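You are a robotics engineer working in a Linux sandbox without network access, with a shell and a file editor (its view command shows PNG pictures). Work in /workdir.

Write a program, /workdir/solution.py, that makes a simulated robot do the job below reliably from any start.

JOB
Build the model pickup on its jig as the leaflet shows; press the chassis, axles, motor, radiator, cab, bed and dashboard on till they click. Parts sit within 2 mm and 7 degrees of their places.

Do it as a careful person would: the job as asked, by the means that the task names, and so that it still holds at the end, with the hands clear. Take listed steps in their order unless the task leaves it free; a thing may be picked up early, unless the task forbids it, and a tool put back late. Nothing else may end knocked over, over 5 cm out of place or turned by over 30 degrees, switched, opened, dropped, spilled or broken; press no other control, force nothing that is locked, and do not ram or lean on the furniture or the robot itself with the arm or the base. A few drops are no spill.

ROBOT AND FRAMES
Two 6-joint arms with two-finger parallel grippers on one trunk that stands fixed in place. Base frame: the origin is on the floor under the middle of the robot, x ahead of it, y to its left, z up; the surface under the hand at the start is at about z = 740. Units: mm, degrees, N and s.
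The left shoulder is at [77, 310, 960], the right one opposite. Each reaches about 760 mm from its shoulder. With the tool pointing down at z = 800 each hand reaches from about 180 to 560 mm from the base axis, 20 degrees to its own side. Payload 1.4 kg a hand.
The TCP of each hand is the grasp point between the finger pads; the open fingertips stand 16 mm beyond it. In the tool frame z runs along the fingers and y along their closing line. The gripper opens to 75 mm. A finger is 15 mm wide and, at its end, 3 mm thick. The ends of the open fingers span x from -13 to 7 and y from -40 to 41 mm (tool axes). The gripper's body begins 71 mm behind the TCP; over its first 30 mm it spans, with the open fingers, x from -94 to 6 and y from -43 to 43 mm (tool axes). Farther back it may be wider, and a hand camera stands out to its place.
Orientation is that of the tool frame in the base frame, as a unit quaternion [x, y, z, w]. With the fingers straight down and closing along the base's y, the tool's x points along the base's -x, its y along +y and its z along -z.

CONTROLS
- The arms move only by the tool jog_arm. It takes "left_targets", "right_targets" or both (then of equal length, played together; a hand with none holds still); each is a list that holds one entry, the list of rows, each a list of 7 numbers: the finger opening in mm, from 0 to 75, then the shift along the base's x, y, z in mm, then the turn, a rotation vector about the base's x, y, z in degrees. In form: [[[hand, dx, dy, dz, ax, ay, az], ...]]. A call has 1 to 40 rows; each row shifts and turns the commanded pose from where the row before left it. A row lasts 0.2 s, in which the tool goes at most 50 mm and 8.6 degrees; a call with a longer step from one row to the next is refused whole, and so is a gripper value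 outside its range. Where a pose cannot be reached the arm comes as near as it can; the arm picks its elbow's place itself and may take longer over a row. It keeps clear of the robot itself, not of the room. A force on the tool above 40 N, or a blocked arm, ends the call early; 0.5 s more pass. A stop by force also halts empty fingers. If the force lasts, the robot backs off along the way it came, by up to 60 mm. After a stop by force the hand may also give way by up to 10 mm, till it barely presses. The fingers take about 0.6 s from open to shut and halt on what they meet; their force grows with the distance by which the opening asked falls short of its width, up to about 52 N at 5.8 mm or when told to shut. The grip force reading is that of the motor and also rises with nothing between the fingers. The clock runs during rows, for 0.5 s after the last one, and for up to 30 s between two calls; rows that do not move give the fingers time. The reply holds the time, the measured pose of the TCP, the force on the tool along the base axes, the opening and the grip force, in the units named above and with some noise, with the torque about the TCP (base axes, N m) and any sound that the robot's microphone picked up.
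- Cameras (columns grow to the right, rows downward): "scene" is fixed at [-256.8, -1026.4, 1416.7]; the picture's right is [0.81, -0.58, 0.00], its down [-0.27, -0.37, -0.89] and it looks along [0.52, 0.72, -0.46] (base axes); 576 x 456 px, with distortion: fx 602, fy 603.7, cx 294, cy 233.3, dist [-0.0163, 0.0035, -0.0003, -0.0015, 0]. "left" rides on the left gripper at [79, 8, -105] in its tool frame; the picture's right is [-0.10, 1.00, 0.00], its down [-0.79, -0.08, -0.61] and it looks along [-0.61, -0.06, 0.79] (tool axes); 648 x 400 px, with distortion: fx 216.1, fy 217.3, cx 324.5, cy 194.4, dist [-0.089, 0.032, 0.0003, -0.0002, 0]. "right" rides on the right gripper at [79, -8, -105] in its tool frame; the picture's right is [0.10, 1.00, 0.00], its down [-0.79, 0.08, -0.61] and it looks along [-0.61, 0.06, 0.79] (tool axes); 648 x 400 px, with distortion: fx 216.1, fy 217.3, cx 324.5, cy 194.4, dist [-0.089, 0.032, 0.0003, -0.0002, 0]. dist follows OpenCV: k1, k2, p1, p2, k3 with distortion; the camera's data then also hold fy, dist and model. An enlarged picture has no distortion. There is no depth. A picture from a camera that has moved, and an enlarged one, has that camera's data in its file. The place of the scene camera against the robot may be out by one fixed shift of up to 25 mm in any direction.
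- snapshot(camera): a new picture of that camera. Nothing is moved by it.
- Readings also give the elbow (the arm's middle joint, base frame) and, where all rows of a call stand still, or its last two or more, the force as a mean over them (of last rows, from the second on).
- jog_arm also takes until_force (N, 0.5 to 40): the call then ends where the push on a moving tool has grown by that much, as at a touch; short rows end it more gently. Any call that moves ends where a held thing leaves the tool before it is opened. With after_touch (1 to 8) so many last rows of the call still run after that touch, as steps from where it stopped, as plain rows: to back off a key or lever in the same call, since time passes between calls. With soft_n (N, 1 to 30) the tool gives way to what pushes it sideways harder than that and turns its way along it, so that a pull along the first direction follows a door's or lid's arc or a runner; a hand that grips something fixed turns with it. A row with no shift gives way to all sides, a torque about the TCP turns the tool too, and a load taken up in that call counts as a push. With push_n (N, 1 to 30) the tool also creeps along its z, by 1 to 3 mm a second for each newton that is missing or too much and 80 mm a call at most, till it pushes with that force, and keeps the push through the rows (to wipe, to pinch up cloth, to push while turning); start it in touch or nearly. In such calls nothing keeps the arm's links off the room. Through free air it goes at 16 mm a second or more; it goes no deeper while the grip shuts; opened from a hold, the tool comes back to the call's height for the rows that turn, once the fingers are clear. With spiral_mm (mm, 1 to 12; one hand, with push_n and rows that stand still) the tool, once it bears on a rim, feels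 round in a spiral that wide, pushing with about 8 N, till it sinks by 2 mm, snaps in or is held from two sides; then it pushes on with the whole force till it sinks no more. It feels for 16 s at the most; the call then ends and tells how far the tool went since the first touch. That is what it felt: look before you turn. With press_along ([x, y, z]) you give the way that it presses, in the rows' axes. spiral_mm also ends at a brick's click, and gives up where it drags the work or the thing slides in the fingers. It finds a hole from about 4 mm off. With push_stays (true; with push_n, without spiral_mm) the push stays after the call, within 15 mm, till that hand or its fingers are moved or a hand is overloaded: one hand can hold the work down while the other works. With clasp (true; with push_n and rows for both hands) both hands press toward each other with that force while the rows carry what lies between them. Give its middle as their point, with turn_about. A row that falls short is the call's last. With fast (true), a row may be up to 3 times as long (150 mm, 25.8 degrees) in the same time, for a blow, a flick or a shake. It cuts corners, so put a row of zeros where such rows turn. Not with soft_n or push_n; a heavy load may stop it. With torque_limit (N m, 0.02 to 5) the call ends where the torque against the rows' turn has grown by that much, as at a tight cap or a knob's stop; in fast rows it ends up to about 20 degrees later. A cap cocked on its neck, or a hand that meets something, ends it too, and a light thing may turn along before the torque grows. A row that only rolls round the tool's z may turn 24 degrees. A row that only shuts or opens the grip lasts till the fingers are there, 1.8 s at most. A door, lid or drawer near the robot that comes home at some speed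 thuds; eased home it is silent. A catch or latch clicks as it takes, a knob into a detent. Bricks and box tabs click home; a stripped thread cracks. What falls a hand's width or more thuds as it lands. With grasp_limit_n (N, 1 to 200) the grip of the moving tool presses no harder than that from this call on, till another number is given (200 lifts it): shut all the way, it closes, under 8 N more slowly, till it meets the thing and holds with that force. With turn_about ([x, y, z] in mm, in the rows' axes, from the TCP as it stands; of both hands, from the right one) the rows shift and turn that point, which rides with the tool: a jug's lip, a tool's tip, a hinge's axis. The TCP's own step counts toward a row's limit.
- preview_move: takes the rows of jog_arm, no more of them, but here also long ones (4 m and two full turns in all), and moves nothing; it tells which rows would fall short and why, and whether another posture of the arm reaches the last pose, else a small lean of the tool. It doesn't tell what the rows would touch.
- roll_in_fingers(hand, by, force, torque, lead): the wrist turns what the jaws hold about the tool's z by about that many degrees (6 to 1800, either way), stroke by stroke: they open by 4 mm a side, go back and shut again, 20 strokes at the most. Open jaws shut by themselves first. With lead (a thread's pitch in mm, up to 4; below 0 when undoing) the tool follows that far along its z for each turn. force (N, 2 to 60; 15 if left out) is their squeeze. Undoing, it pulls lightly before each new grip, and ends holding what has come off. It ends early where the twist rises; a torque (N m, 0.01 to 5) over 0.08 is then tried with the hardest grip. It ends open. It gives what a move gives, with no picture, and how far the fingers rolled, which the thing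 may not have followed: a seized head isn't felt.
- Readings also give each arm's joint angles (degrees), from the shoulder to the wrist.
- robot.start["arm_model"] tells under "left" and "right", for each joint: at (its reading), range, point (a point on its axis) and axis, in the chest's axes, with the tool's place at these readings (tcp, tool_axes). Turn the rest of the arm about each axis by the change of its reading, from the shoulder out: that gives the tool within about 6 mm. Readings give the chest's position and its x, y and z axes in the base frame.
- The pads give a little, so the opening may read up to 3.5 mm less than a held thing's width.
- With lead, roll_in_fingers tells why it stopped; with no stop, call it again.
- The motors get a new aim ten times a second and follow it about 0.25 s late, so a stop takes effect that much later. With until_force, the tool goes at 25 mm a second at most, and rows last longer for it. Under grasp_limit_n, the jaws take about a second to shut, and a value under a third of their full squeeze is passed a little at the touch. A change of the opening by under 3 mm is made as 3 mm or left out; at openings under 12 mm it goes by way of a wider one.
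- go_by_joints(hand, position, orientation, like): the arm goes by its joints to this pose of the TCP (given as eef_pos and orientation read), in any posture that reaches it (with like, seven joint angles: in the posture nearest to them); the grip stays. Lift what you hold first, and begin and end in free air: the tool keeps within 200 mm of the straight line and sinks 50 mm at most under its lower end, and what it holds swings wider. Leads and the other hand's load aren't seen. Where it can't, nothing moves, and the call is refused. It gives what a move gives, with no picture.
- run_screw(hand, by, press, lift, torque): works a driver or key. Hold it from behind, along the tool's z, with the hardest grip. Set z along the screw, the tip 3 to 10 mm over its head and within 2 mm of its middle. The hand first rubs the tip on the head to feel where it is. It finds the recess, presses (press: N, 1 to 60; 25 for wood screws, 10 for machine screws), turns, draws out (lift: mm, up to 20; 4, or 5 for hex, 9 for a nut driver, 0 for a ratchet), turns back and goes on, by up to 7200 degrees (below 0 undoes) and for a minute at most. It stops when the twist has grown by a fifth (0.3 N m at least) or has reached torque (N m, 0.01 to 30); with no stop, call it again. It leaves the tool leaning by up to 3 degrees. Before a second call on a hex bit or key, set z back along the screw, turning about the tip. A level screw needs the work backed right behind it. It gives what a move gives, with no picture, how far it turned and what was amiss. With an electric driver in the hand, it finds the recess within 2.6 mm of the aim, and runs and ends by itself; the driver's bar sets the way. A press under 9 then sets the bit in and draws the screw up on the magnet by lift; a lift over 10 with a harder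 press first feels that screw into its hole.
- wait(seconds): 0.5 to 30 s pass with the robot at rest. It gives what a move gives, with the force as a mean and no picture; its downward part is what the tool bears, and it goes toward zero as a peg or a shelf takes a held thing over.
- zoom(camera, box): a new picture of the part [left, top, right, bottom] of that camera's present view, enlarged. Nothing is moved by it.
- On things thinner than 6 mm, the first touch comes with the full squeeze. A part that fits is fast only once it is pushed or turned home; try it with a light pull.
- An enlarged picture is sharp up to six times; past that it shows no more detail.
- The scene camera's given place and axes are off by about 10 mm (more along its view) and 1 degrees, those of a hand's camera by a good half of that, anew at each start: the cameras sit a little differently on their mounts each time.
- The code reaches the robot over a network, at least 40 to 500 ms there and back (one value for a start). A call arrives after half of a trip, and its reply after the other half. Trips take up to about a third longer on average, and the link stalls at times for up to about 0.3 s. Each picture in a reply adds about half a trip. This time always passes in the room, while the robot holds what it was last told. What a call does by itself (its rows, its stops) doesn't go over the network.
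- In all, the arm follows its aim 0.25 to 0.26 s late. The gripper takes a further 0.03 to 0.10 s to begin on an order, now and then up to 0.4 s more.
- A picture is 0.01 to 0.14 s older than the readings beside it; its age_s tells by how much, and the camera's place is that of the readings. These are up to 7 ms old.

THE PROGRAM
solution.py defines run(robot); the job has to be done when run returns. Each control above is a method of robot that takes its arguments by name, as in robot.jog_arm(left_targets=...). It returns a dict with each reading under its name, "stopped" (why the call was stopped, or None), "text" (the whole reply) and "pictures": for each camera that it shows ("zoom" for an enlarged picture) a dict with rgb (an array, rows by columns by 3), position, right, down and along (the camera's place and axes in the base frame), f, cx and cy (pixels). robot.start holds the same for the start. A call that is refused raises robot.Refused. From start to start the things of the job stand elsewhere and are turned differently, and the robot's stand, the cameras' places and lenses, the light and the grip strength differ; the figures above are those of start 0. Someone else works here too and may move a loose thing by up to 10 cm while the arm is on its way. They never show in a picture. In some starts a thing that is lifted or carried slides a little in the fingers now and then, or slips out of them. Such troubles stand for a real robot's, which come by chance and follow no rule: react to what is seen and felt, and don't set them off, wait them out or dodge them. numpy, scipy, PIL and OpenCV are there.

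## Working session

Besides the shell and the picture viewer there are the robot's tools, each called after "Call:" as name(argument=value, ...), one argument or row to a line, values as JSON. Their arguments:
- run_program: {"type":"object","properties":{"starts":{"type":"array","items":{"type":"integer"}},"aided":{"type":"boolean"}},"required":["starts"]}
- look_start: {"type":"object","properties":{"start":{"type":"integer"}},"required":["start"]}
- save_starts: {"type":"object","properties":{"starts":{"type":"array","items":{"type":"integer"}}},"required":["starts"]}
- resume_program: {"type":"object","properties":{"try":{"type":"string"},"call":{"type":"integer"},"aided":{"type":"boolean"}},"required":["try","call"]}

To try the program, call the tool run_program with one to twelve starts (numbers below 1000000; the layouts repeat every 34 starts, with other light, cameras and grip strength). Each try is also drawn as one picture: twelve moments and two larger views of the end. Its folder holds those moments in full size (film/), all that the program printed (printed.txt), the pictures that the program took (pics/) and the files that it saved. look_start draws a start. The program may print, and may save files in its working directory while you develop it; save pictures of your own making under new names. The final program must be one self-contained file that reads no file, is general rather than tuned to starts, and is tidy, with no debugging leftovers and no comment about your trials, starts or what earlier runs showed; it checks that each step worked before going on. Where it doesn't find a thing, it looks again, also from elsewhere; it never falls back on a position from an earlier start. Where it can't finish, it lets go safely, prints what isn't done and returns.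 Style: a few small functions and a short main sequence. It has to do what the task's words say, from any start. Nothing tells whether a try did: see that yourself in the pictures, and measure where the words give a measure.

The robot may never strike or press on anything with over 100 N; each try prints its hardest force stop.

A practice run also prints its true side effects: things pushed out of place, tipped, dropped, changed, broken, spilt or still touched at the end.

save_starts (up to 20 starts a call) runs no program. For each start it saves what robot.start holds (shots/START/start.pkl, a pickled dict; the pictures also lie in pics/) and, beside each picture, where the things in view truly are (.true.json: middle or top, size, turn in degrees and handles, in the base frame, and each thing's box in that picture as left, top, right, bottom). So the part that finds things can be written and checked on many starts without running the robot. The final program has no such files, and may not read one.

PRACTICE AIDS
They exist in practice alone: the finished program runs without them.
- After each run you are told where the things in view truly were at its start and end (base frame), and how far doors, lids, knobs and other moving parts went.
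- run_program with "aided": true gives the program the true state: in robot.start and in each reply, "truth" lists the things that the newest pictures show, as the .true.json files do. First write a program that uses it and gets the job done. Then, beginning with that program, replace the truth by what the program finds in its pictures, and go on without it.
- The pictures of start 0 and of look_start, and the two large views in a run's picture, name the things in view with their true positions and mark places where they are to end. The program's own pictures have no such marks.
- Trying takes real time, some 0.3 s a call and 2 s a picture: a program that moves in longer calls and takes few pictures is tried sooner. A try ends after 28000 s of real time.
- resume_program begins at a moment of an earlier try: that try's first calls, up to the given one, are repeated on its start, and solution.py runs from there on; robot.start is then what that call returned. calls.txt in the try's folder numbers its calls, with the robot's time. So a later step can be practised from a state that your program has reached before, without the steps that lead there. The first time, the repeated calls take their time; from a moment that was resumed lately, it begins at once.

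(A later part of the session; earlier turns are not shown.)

Call:
run_program(
  starts=[47,48,49,50,77,85],
)

```text
start 47: the program ran to its end; ended at 2197 s after 1645 calls; force stops 0; side effects: none; picture: runs/049_start47/film.png
truly, at the start (base frame, mm): chrome truck bumper middle [301.0, 344.0, 754.0], turned 176.0 degrees; whitewall wheel middle [434.0, 311.0, 773.0], turned -90.0 degrees; whitewall wheel middle [480.0, 311.0, 773.0], turned -90.0 degrees; chrome truck bumper middle [633.0, 276.0, 754.0], turned 139.0 degrees; whitewall wheel middle [526.0, 311.0, 773.0], turned -90.0 degrees; whitewall wheel middle [572.0, 311.0, 773.0], turned -90.0 degrees; tan bucket seat middle [423.0, -72.0, 763.0], turned -15.0 degrees; tan bucket seat middle [589.0, -44.0, 763.0], turned 164.0 degrees; chrome windshield middle [435.0, -260.0, 761.0], turned 118.0 degrees; chrome roll bar middle [609.0, -280.0, 769.0], turned 127.0 degrees; white fuel tank middle [321.0, -300.0, 760.0], turned -20.0 degrees; black chassis middle [373.0, 10.0, 754.0], turned -90.0 degrees; gray axle middle [431.0, 212.0, 751.0], turned 32.0 degrees; gray axle middle [539.0, 186.0, 751.0], turned -66.0 degrees; yellow truck motor middle [294.0, -35.0, 765.0], turned 130.0 degrees; chrome radiator shell middle [360.0, 231.0, 753.0], turned -52.0 degrees
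truly, at the end (base frame, mm): chrome truck bumper middle [504.0, -109.0, 796.0], turned 90.0 degrees; whitewall wheel middle [462.0, -79.0, 793.0], turned -90.0 degrees; whitewall wheel middle [461.0, 107.0, 793.0], turned -90.0 degrees; chrome truck bumper middle [503.0, 128.0, 796.0], turned -90.0 degrees; whitewall wheel middle [545.0, 108.0, 793.0], turned -90.0 degrees; whitewall wheel middle [546.0, -78.0, 793.0], turned -90.0 degrees; tan bucket seat middle [517.0, -19.0, 815.0], turned -90.0 degrees; tan bucket seat middle [490.0, -19.0, 815.0], turned -90.0 degrees; chrome windshield middle [504.0, 20.0, 842.0], turned -90.0 degrees; chrome roll bar middle [503.0, -52.0, 828.0], turned 91.0 degrees; white fuel tank middle [504.0, -81.0, 818.0], turned 90.0 degrees; black chassis middle [503.0, 10.0, 786.0], turned -90.0 degrees; gray axle middle [504.0, -78.0, 793.0], turned 90.0 degrees; gray axle middle [503.0, 108.0, 793.0], turned -90.0 degrees; yellow truck motor middle [503.0, 57.0, 807.0], turned -90.0 degrees; chrome radiator shell middle [503.0, 91.0, 809.0], turned -90.0 degrees
The pickup is built.

start 48: the program ran to its end; ended at 2759 s after 1895 calls; force stops 0; side effects: none; picture: runs/049_start48/film.png
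truly, at the start (base frame, mm): chrome truck bumper middle [388.0, 418.0, 754.0], turned -84.0 degrees; whitewall wheel middle [334.0, 361.0, 773.0], turned -90.0 degrees; whitewall wheel middle [380.0, 361.0, 773.0], turned -90.0 degrees; chrome truck bumper middle [197.0, 312.0, 754.0], turned 27.0 degrees; whitewall wheel middle [426.0, 361.0, 773.0], turned -90.0 degrees; whitewall wheel middle [472.0, 361.0, 773.0], turned -90.0 degrees; tan bucket seat middle [212.0, -57.0, 763.0], turned -67.0 degrees; tan bucket seat middle [337.0, 124.0, 763.0], turned -32.0 degrees; chrome windshield middle [405.0, -156.0, 761.0], turned 14.0 degrees; chrome roll bar middle [291.0, -239.0, 769.0], turned -36.0 degrees; white fuel tank middle [352.0, -229.0, 760.0], turned -141.0 degrees; black chassis middle [273.0, 60.0, 754.0], turned -90.0 degrees; gray axle middle [495.0, 122.0, 751.0], turned 0.0 degrees; gray axle middle [443.0, 287.0, 751.0], turned -90.0 degrees; yellow truck motor middle [333.0, 255.0, 765.0], turned -90.0 degrees; chrome radiator shell middle [221.0, 235.0, 753.0], turned 35.0 degrees
truly, at the end (base frame, mm): chrome truck bumper middle [403.0, 179.0, 796.0], turned -90.0 degrees; whitewall wheel middle [360.0, -28.0, 793.0], turned -90.0 degrees; whitewall wheel middle [359.0, 158.0, 793.0], turned -90.0 degrees; chrome truck bumper middle [403.0, -58.0, 796.0], turned 90.0 degrees; whitewall wheel middle [445.0, 158.0, 793.0], turned -90.0 degrees; whitewall wheel middle [445.0, -27.0, 793.0], turned -90.0 degrees; tan bucket seat middle [389.0, 32.0, 815.0], turned -90.0 degrees; tan bucket seat middle [416.0, 32.0, 815.0], turned -90.0 degrees; chrome windshield middle [403.0, 71.0, 842.0], turned 90.0 degrees; chrome roll bar middle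 [402.0, -1.0, 828.0], turned 90.0 degrees; white fuel tank middle [403.0, -30.0, 818.0], turned -89.0 degrees; black chassis middle [403.0, 60.0, 786.0], turned -90.0 degrees; gray axle middle [403.0, 158.0, 793.0], turned 90.0 degrees; gray axle middle [403.0, -28.0, 793.0], turned -90.0 degrees; yellow truck motor middle [403.0, 107.0, 807.0], turned -90.0 degrees; chrome radiator shell middle [403.0, 141.0, 809.0], turned -91.0 degrees
bumper: it does not go onto its pegs
The pickup is built.

start 49: the program ran to its end; ended at 2129 s after 1577 calls; force stops 0; side effects: none; picture: runs/049_start49/film.png
truly, at the start (base frame, mm): chrome truck bumper middle [477.0, 388.0, 752.0], turned -37.0 degrees; whitewall wheel middle [334.0, 311.0, 773.0], turned -90.0 degrees; whitewall wheel middle [380.0, 311.0, 773.0], turned -90.0 degrees; chrome truck bumper middle [202.0, 145.0, 754.0], turned -97.0 degrees; whitewall wheel middle [426.0, 311.0, 773.0], turned -90.0 degrees; whitewall wheel middle [472.0, 311.0, 773.0], turned -90.0 degrees; tan bucket seat middle [466.0, 89.0, 763.0], turned 98.0 degrees; tan bucket seat middle [252.0, -187.0, 763.0], turned 48.0 degrees; chrome windshield middle [195.0, -73.0, 761.0], turned 84.0 degrees; chrome roll bar middle [212.0, -310.0, 769.0], turned -77.0 degrees; white fuel tank middle [531.0, -300.0, 760.0], turned -105.0 degrees; black chassis middle [273.0, 10.0, 754.0], turned -90.0 degrees; gray axle middle [430.0, 182.0, 751.0], turned 95.0 degrees; gray axle middle [443.0, 237.0, 751.0], turned -90.0 degrees; yellow truck motor middle [560.0, 270.0, 765.0], turned -71.0 degrees; chrome radiator shell middle [206.0, 252.0, 753.0], turned -56.0 degrees
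truly, at the end (base frame, mm): chrome truck bumper middle [477.0, 388.0, 752.0], turned -37.0 degrees; whitewall wheel middle [361.0, -78.0, 793.0], turned -89.0 degrees; whitewall wheel middle [361.0, 108.0, 793.0], turned -90.0 degrees; chrome truck bumper middle [202.0, 145.0, 754.0], turned -97.0 degrees; whitewall wheel middle [445.0, 109.0, 793.0], turned -90.0 degrees; whitewall wheel middle [445.0, -77.0, 793.0], turned -89.0 degrees; tan bucket seat middle [306.0, 203.0, 763.0], turned 31.0 degrees; tan bucket seat middle [252.0, -187.0, 763.0], turned 48.0 degrees; chrome windshield middle [195.0, -73.0, 761.0], turned 84.0 degrees; chrome roll bar middle [212.0, -310.0, 769.0], turned -77.0 degrees; white fuel tank middle [531.0, -300.0, 760.0], turned -105.0 degrees; black chassis middle [403.0, 10.0, 786.0], turned -90.0 degrees; gray axle middle [403.0, 108.0, 793.0], turned 90.0 degrees; gray axle middle [403.0, -78.0, 793.0], turned -89.0 degrees; yellow truck motor middle [403.0, 57.0, 807.0], turned -89.0 degrees; chrome radiator shell middle [448.0, -286.0, 753.0], turned 63.0 degrees
Not built in: radiator, cab, seat, seat, dashboard, windshield, bed, tank, roll bar, bumper, bumper.

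start 50: the program ran to its end; ended at 4259 s after 2409 calls; force stops 0; side effects: none; picture: runs/049_start50/film.png
truly, at the start (base frame, mm): chrome truck bumper middle [212.0, 328.0, 754.0], turned -99.0 degrees; whitewall wheel middle [334.0, 311.0, 773.0], turned -90.0 degrees; whitewall wheel middle [380.0, 311.0, 773.0], turned -90.0 degrees; chrome truck bumper middle [207.0, 268.0, 754.0], turned 17.0 degrees; whitewall wheel middle [426.0, 311.0, 773.0], turned -90.0 degrees; whitewall wheel middle [472.0, 311.0, 773.0], turned -90.0 degrees; tan bucket seat middle [417.0, -193.0, 763.0], turned 95.0 degrees; tan bucket seat middle [444.0, -244.0, 763.0], turned 74.0 degrees; chrome windshield middle [222.0, -225.0, 761.0], turned 89.0 degrees; chrome roll bar middle [354.0, -335.0, 769.0], turned -107.0 degrees; white fuel tank middle [191.0, -288.0, 760.0], turned -46.0 degrees; black chassis middle [201.0, 35.0, 754.0], turned 83.0 degrees; gray axle middle [443.0, 185.0, 751.0], turned -90.0 degrees; gray axle middle [443.0, 237.0, 751.0], turned -90.0 degrees; yellow truck motor middle [332.0, 154.0, 765.0], turned 120.0 degrees; chrome radiator shell middle [466.0, 58.0, 753.0], turned -171.0 degrees
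truly, at the end (base frame, mm): chrome truck bumper middle [368.0, -122.0, 796.0], turned 91.0 degrees; whitewall wheel middle [410.0, -91.0, 793.0], turned 90.0 degrees; whitewall wheel middle [216.0, 94.0, 754.0], turned -90.0 degrees; chrome truck bumper middle [367.0, 115.0, 796.0], turned -90.0 degrees; whitewall wheel middle [498.0, 93.0, 754.0], turned -98.0 degrees; whitewall wheel middle [326.0, -91.0, 793.0], turned 47.0 degrees; tan bucket seat middle [354.0, -32.0, 815.0], turned -91.0 degrees; tan bucket seat middle [381.0, -32.0, 815.0], turned -89.0 degrees; chrome windshield middle [368.0, 8.0, 842.0], turned -90.0 degrees; chrome roll bar middle [368.0, -64.0, 828.0], turned -89.0 degrees; white fuel tank middle [367.0, -93.0, 818.0], turned -90.0 degrees; black chassis middle [368.0, -3.0, 786.0], turned -90.0 degrees; gray axle middle [367.0, 95.0, 793.0], turned -90.0 degrees; yellow truck motor middle [368.0, 44.0, 807.0], turned -90.0 degrees; chrome radiator shell middle [367.0, 78.0, 809.0], turned -89.0 degrees; red truck cab middle [368.0, -16.0, 805.0], turned -90.0 degrees
wheel: the jig has moved
wheel: it is not in its place
wheel: the fingers met something
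wheel: the fingers met something
wheel: the fingers met something
tank: it is not in its place
The pickup is built.

start 77: the program ran to its end; ended at 1533 s after 1087 calls; force stops 1, the hardest at 41 N; side effects: none; picture: runs/049_start77/film.png
truly, at the start (base frame, mm): chrome truck bumper middle [278.0, 264.0, 754.0], turned 147.0 degrees; whitewall wheel middle [334.0, 211.0, 773.0], turned -90.0 degrees; whitewall wheel middle [380.0, 211.0, 773.0], turned -90.0 degrees; chrome truck bumper middle [254.0, 139.0, 754.0], turned 19.0 degrees; whitewall wheel middle [426.0, 211.0, 773.0], turned -90.0 degrees; whitewall wheel middle [472.0, 211.0, 773.0], turned -90.0 degrees; tan bucket seat middle [204.0, -311.0, 763.0], turned 92.0 degrees; tan bucket seat middle [265.0, -286.0, 763.0], turned 80.0 degrees; chrome windshield middle [334.0, -359.0, 761.0], turned 178.0 degrees; chrome roll bar middle [269.0, -440.0, 769.0], turned -114.0 degrees; white fuel tank middle [341.0, -468.0, 754.0], turned 21.0 degrees; black chassis middle [275.0, -79.0, 754.0], turned 77.0 degrees; gray axle middle [443.0, 85.0, 751.0], turned -90.0 degrees; gray axle middle [491.0, -53.0, 751.0], turned 174.0 degrees; yellow truck motor middle [333.0, 105.0, 765.0], turned -90.0 degrees; chrome radiator shell middle [200.0, 120.0, 753.0], turned 164.0 degrees
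truly, at the end (base frame, mm): chrome truck bumper middle [278.0, 264.0, 754.0], turned 147.0 degrees; whitewall wheel middle [361.0, -178.0, 793.0], turned -91.0 degrees; whitewall wheel middle [361.0, 8.0, 793.0], turned -90.0 degrees; chrome truck bumper middle [254.0, 139.0, 754.0], turned 19.0 degrees; whitewall wheel middle [446.0, 8.0, 793.0], turned -90.0 degrees; whitewall wheel middle [445.0, -179.0, 793.0], turned -91.0 degrees; tan bucket seat middle [204.0, -311.0, 763.0], turned 92.0 degrees; tan bucket seat middle [265.0, -286.0, 763.0], turned 80.0 degrees; chrome windshield middle [334.0, -359.0, 761.0], turned 178.0 degrees; chrome roll bar middle [269.0, -440.0, 769.0], turned -114.0 degrees; white fuel tank middle [341.0, -468.0, 754.0], turned 21.0 degrees; black chassis middle [403.0, -90.0, 786.0], turned -90.0 degrees; gray axle middle [404.0, 8.0, 793.0], turned -90.0 degrees; gray axle middle [403.0, -178.0, 793.0], turned 89.0 degrees; yellow truck motor middle [403.0, -43.0, 807.0], turned -90.0 degrees; chrome radiator shell middle [635.0, -382.0, 752.0], turned -145.0 degrees
radiator: no radiator is to be seen
radiator: no radiator is to be seen
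radiator: no radiator is to be seen
radiator: no radiator is to be seen
Not built in: radiator, cab, seat, seat, dashboard, windshield, bed, tank, roll bar, bumper, bumper.

start 85: the program ran to its end; ended at 1954 s after 1588 calls; force stops 0; side effects: none; picture: runs/049_start85/film.png
truly, at the start (base frame, mm): chrome truck bumper middle [313.0, 318.0, 754.0], turned 99.0 degrees; whitewall wheel middle [334.0, 261.0, 773.0], turned -90.0 degrees; whitewall wheel middle [380.0, 261.0, 773.0], turned -90.0 degrees; chrome truck bumper middle [334.0, 142.0, 754.0], turned 4.0 degrees; whitewall wheel middle [426.0, 261.0, 773.0], turned -90.0 degrees; whitewall wheel middle [472.0, 261.0, 773.0], turned -90.0 degrees; tan bucket seat middle [343.0, -200.0, 763.0], turned 54.0 degrees; tan bucket seat middle [330.0, -290.0, 763.0], turned 133.0 degrees; chrome windshield middle [487.0, -306.0, 761.0], turned -73.0 degrees; chrome roll bar middle [420.0, -311.0, 769.0], turned 62.0 degrees; white fuel tank middle [202.0, -316.0, 760.0], turned -163.0 degrees; black chassis middle [273.0, -40.0, 754.0], turned -90.0 degrees; gray axle middle [486.0, -12.0, 751.0], turned 164.0 degrees; gray axle middle [443.0, 187.0, 751.0], turned -90.0 degrees; yellow truck motor middle [445.0, 128.0, 765.0], turned -122.0 degrees; chrome radiator shell middle [375.0, 106.0, 753.0], turned -147.0 degrees
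truly, at the end (base frame, mm): chrome truck bumper middle [403.0, -159.0, 796.0], turned 90.0 degrees; whitewall wheel middle [360.0, -128.0, 793.0], turned -90.0 degrees; whitewall wheel middle [361.0, 58.0, 793.0], turned -90.0 degrees; chrome truck bumper middle [403.0, 79.0, 796.0], turned -90.0 degrees; whitewall wheel middle [445.0, 58.0, 793.0], turned -90.0 degrees; whitewall wheel middle [446.0, -128.0, 793.0], turned -90.0 degrees; tan bucket seat middle [389.0, -69.0, 815.0], turned -91.0 degrees; tan bucket seat middle [417.0, -69.0, 815.0], turned -90.0 degrees; chrome windshield middle [403.0, -29.0, 842.0], turned 90.0 degrees; chrome roll bar middle [402.0, -101.0, 828.0], turned 90.0 degrees; white fuel tank middle [403.0, -130.0, 818.0], turned 90.0 degrees; black chassis middle [403.0, -40.0, 786.0], turned -90.0 degrees; gray axle middle [403.0, 58.0, 793.0], turned 90.0 degrees; yellow truck motor middle [403.0, 7.0, 807.0], turned -90.0 degrees; chrome radiator shell middle [403.0, 41.0, 809.0], turned -89.0 degrees; red truck cab middle [403.0, -53.0, 805.0], turned -90.0 degrees
The pickup is built.
```

```bash
cd /workdir && f() { grep -v "straight\|creep pick [12] \|creep enter [123] \|creep set_down [12] " | sed 's/jog_arm new //; s/hand out of reach, approached as far as the arm can: //' | cut -c1-${1:-190}; }; echo == 49; awk '/^STEP 8 /{p=1} p' runs/049_start49/log.txt | f | grep "plan\|inspect\|MISHAP\|!!" | head -24; echo == 77; awk '/^STEP 8 /{p=1} p' runs/049_start77/log.txt | f 250 | head -30
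```

```text
== 49
  inspect 61 radiator True q0.72 [ 18.8 242.1   6.3] up0.01  [-0.   0.1 -0.6 -0.6 -0.3  0.4] 2 views 5s 
  plan radiator left w35.6 o[5, 14] -56/19>-90/19 regrip [75.  49.3] m35,31 9.9s
  inspect 65 radiator True q0.60 [74.  28.5  6.9] up-0.01  [-0.9 -0.1  0.6  1.8  0.6 -0.3] 2 views 9s 
  plan radiator right w35.6 o[14, 8] 90/41>-120/38 regrip [ 254.9 -330.2] m45,22 6.1s
  inspect 69 radiator True q0.64 [ 268.4 -305.1    7.1] up-0.00  [  1.7   1.6   7.3 -79.8  41.8   3.5] 2 views 15s 
  plan radiator right w35.6 o[14, 14] 65/1>-60/1 regrip [  80.3 -103.3] m45,22 16.4s
  inspect 73 radiator True q0.63 [  90.  -122.     6.9] up0.04  [-1.1  0.2 -0.3 -1.2 -0.1  0.5] 2 views 7s 
  plan radiator right w35.6 o[14, 8] 120/38>-120/38 regrip [ 254.9 -330.2] m23,22 6.4s
  inspect 77 radiator True q0.68 [ 274.2 -303.5    7. ] up-0.00  [  5.    5.1   7.3 -74.9  50.5  -6.3] 2 views 12s 
  plan radiator right w35.6 o[14, 14] 52/1>-60/1 regrip [  80.3 -103.3] m42,22 17.5s
  inspect 81 radiator True q0.64 [  91.8 -119.6    7.3] up-0.02  [-0.3 -0.5  1.3  1.8  1.8 -0.1] 2 views 6s 
  plan radiator right w35.6 o[14, 8] 119/41>-120/38 regrip [ 254.9 -330.2] m22,22 7.3s
  inspect 85 radiator True q0.69 [ 278.3 -307.     7.1] up-0.01  [  6.4   4.2   7.6 -71.4  56.4 -13.2] 2 views 16s 
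  plan radiator right w35.6 o[14, 14] 43/1>-60/1 regrip [  80.3 -103.3] m41,22 12.0s
  inspect 89 radiator True q0.63 [  88.9 -121.2    6.9] up0.03  [-0.6  0.2 -0.2 -0.8  0.2  0.5] 2 views 10s 
  plan radiator right w35.6 o[14, 8] 119/38>-120/38 regrip [ 254.9 -330.2] m23,21 6.7s
  inspect 93 radiator True q0.66 [ 276.3 -306.1    7. ] up-0.00  [  6.2   4.4   7.3 -76.   48.6  -4. ] 2 views 17s 
  plan radiator right w35.6 o[14, 14] 55/1>-60/1 regrip [  80.3 -103.3] m42,22 10.1s
  inspect 97 radiator True q0.64 [  89.6 -120.2    7.2] up-0.02  [-0.5 -0.3  1.2  1.7  1.7  0.2] 2 views 8s 
  plan radiator right w35.6 o[14, 8] 119/41>-120/38 regrip [ 254.9 -330.2] m22,21 8.9s
  inspect 101 radiator True q0.69 [ 276.1 -312.9    7. ] up-0.00  [  4.7  -0.9   7.3 -74.4  51.   -5.6] 2 views 17s 
  plan radiator right w35.6 o[14, 14] 52/1>-60/1 regrip [  80.3 -103.3] m42,22 7.2s
  inspect 105 radiator True q0.63 [  92.3 -120.7    7.3] up-0.02  [-0.1 -0.1  1.3  1.9  1.6 -0.2] 2 views 9s 
  plan radiator right w35.6 o[14, 8] 119/41>-120/38 regrip [ 254.9 -330.2] m21,21 6.1s
== 77
STEP 8 radiator call 535 clock 781 real 581
  inspect 59 radiator True q0.71 [ 11.9 210.4   6.9] up0.00  [-0.5  0.4 -0.   0.9 -0.4 -0.5] 2 views 10s 
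  plan radiator left w35.6 o[14, 14] -30/20>60/21 regrip [189.7 226.7] m35,44 15.0s
    fit 60 pick q0.60 [ 0.5 -0.4  0.2 -0.2 -0.1  0.6] 
    fit 61 see_load q0.64 [ 0.2  0.5  0.2 -0.1  0.4 -0. ] 
    picked 560 gap 35.3 held [ 0.   0.6 -1.2  0.3  0.1  0.1]
    fit 62 see_load q0.58 [ 0.2  0.2 -0.8 -1.8  1.  -0. ] 
  inspect 63 radiator True q0.70 [179.  208.    7.1] up0.01  [-0.4 -1.1  0.5  0.3 -0.7 -0.4] 2 views 10s 
  plan radiator right w35.6 o[14, 14] 60/40>-120/38 regrip [ 329.9 -300.2] m66,23 9.8s
    fit 64 pick q0.59 [-0.2 -0.2  0.1  0.1  0.1 -0.3] 
    fit 65 see_load q0.70 [-0.2  0.2  0.1  0.3 -0.  -0. ] 
    picked 603 gap 35.3 held [ 0.1  0.2 -0.6 -0.1 -0.2  0.1]
    fit 66 see_load q0.58 [ 0.   0.  -0.1  0.1 -0.  -0. ] 
  !! 608 stopped in row 2 (right hand): the force on the tool passed its limit at 41 N (the readings are from after the stop); the commanded pose is now the measured one
      604 travel rows 33 dt 8.0 aim [-28.7  54.7  81.1  45.3  52.9  95.2] lead [ 0.01  3.44  0.9  -4.51  1.11 -0.22] off [ 0.7  1.8 31.8] F [-8.9  5.9 11.2]
      607 set_down rows 10 dt 3.5 aim [-28.9  61.9  82.   37.3  54.3  94.8] lead [  0.28   9.39   2.01 -12.43   4.42  -0.47] off [ 5.4  3.7 88.2] F [-15.3   6.6  32.3]
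      608 creep rows 12 dt 1.1 aim [-29.3  51.6  79.5  51.8  48.6  95.6] lead [0. 0. 0. 0. 0. 0.] off [0. 0. 0.] F [ 0.8 -1.1  1.3]
      609 creep rows 10 dt 2.7 aim [-28.9  56.1  80.4  45.4  51.3  95.3] lead [ 0.17  4.29  0.63 -4.18  1.6  -0.  ] off [ 2.5  0.3 38.6] F [-11.7   5.1  19.2]
    likeliest 2 q0.14 (320,-278,6) up0.02 | q0.12 (320,-326,20) up1.00 | q0.05 (338,-301,6) up0.03 | q0.02 (321,-280,7) up0.00
    likeliest 4 q0.09 (321,-326,21) up1.00 | q0.02 (320,-278,5) up0.01 | q0.02 (321,-279,9) up-0.01 | q-0.01 (338,-301,6) up0.03
  inspect 67 radiator False q0.70 [ 335.7 -294.7   20.4] up1.00  [0. 0. 0. 0. 0. 0.] 4 views 16s 
  stock 69 look_around 11s missing ['radiator'] clutter 1213  suspects 
  stock 70 take_stock 73s missing ['radiator'] clutter 1461 cab q74 (269,-190); seat q68 (16,-220); seat q75 (77,-196); dashboard q72 (132,-169); windshield q81 (145,-268); bed q76 (207,-275); tank q71 (152,-378); roll bar q76 (80,-349); bumper q64 (
  MISHAP 736 no radiator is to be seen ['locate']
  stock 71 take_stock 80s missing ['radiator'] clutter 3254 cab q68 (269,-189); seat q74 (16,-221); seat q75 (77,-195); dashboard q76 (132,-169); windshield q74 (146,-269); bed q74 (208,-275); tank q66 (152,-378); roll bar q72 (80,-349); bumper q75 (
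    likeliest 2 q0.21 (302,158,20) up1.00 | q0.21 (332,123,22) up1.00 | q0.16 (318,134,19) up1.00 | q0.17 (331,126,22) up1.00
    likeliest 4 q0.35 (321,154,24) up0.72 | q0.31 (324,159,23) up0.14 | q0.30 (317,165,24) up0.55 | q0.25 (334,122,21) up1.00
  inspect 71 radiator False q0.32 [327.  125.9  22.4] up1.00  [0. 0. 0. 0. 0. 0.] 4 views 21s 
  MISHAP 849 no radiator is to be seen ['locate']
  stock 73 take_stock 72s missing ['radiator'] clutter 3510 cab q69 (269,-189); seat q73 (15,-221); seat q75 (77,-196); dashboard q75 (132,-169); windshield q74 (146,-269); bed q73 (208,-275); tank q67 (152,-378); roll bar q75 (81,-349); bumper q75 (
```

```bash
cd /workdir && wc -l src/*.py && ls runs | tail -8
```

```text
   127 src/01_geometry.py
   173 src/02_views.py
   192 src/03_shapes.py
   124 src/04_parts.py
   287 src/05_arm.py
   132 src/06_fitting.py
   122 src/07_kinds.py
   244 src/08_bench.py
   283 src/09_finding.py
    92 src/09b_tumbled.py
    73 src/10_survey.py
   289 src/11_planning.py
   494 src/12_handling.py
  2632 total
047_start49
048_start48
049_start47
049_start48
049_start49
049_start50
049_start77
049_start85
```

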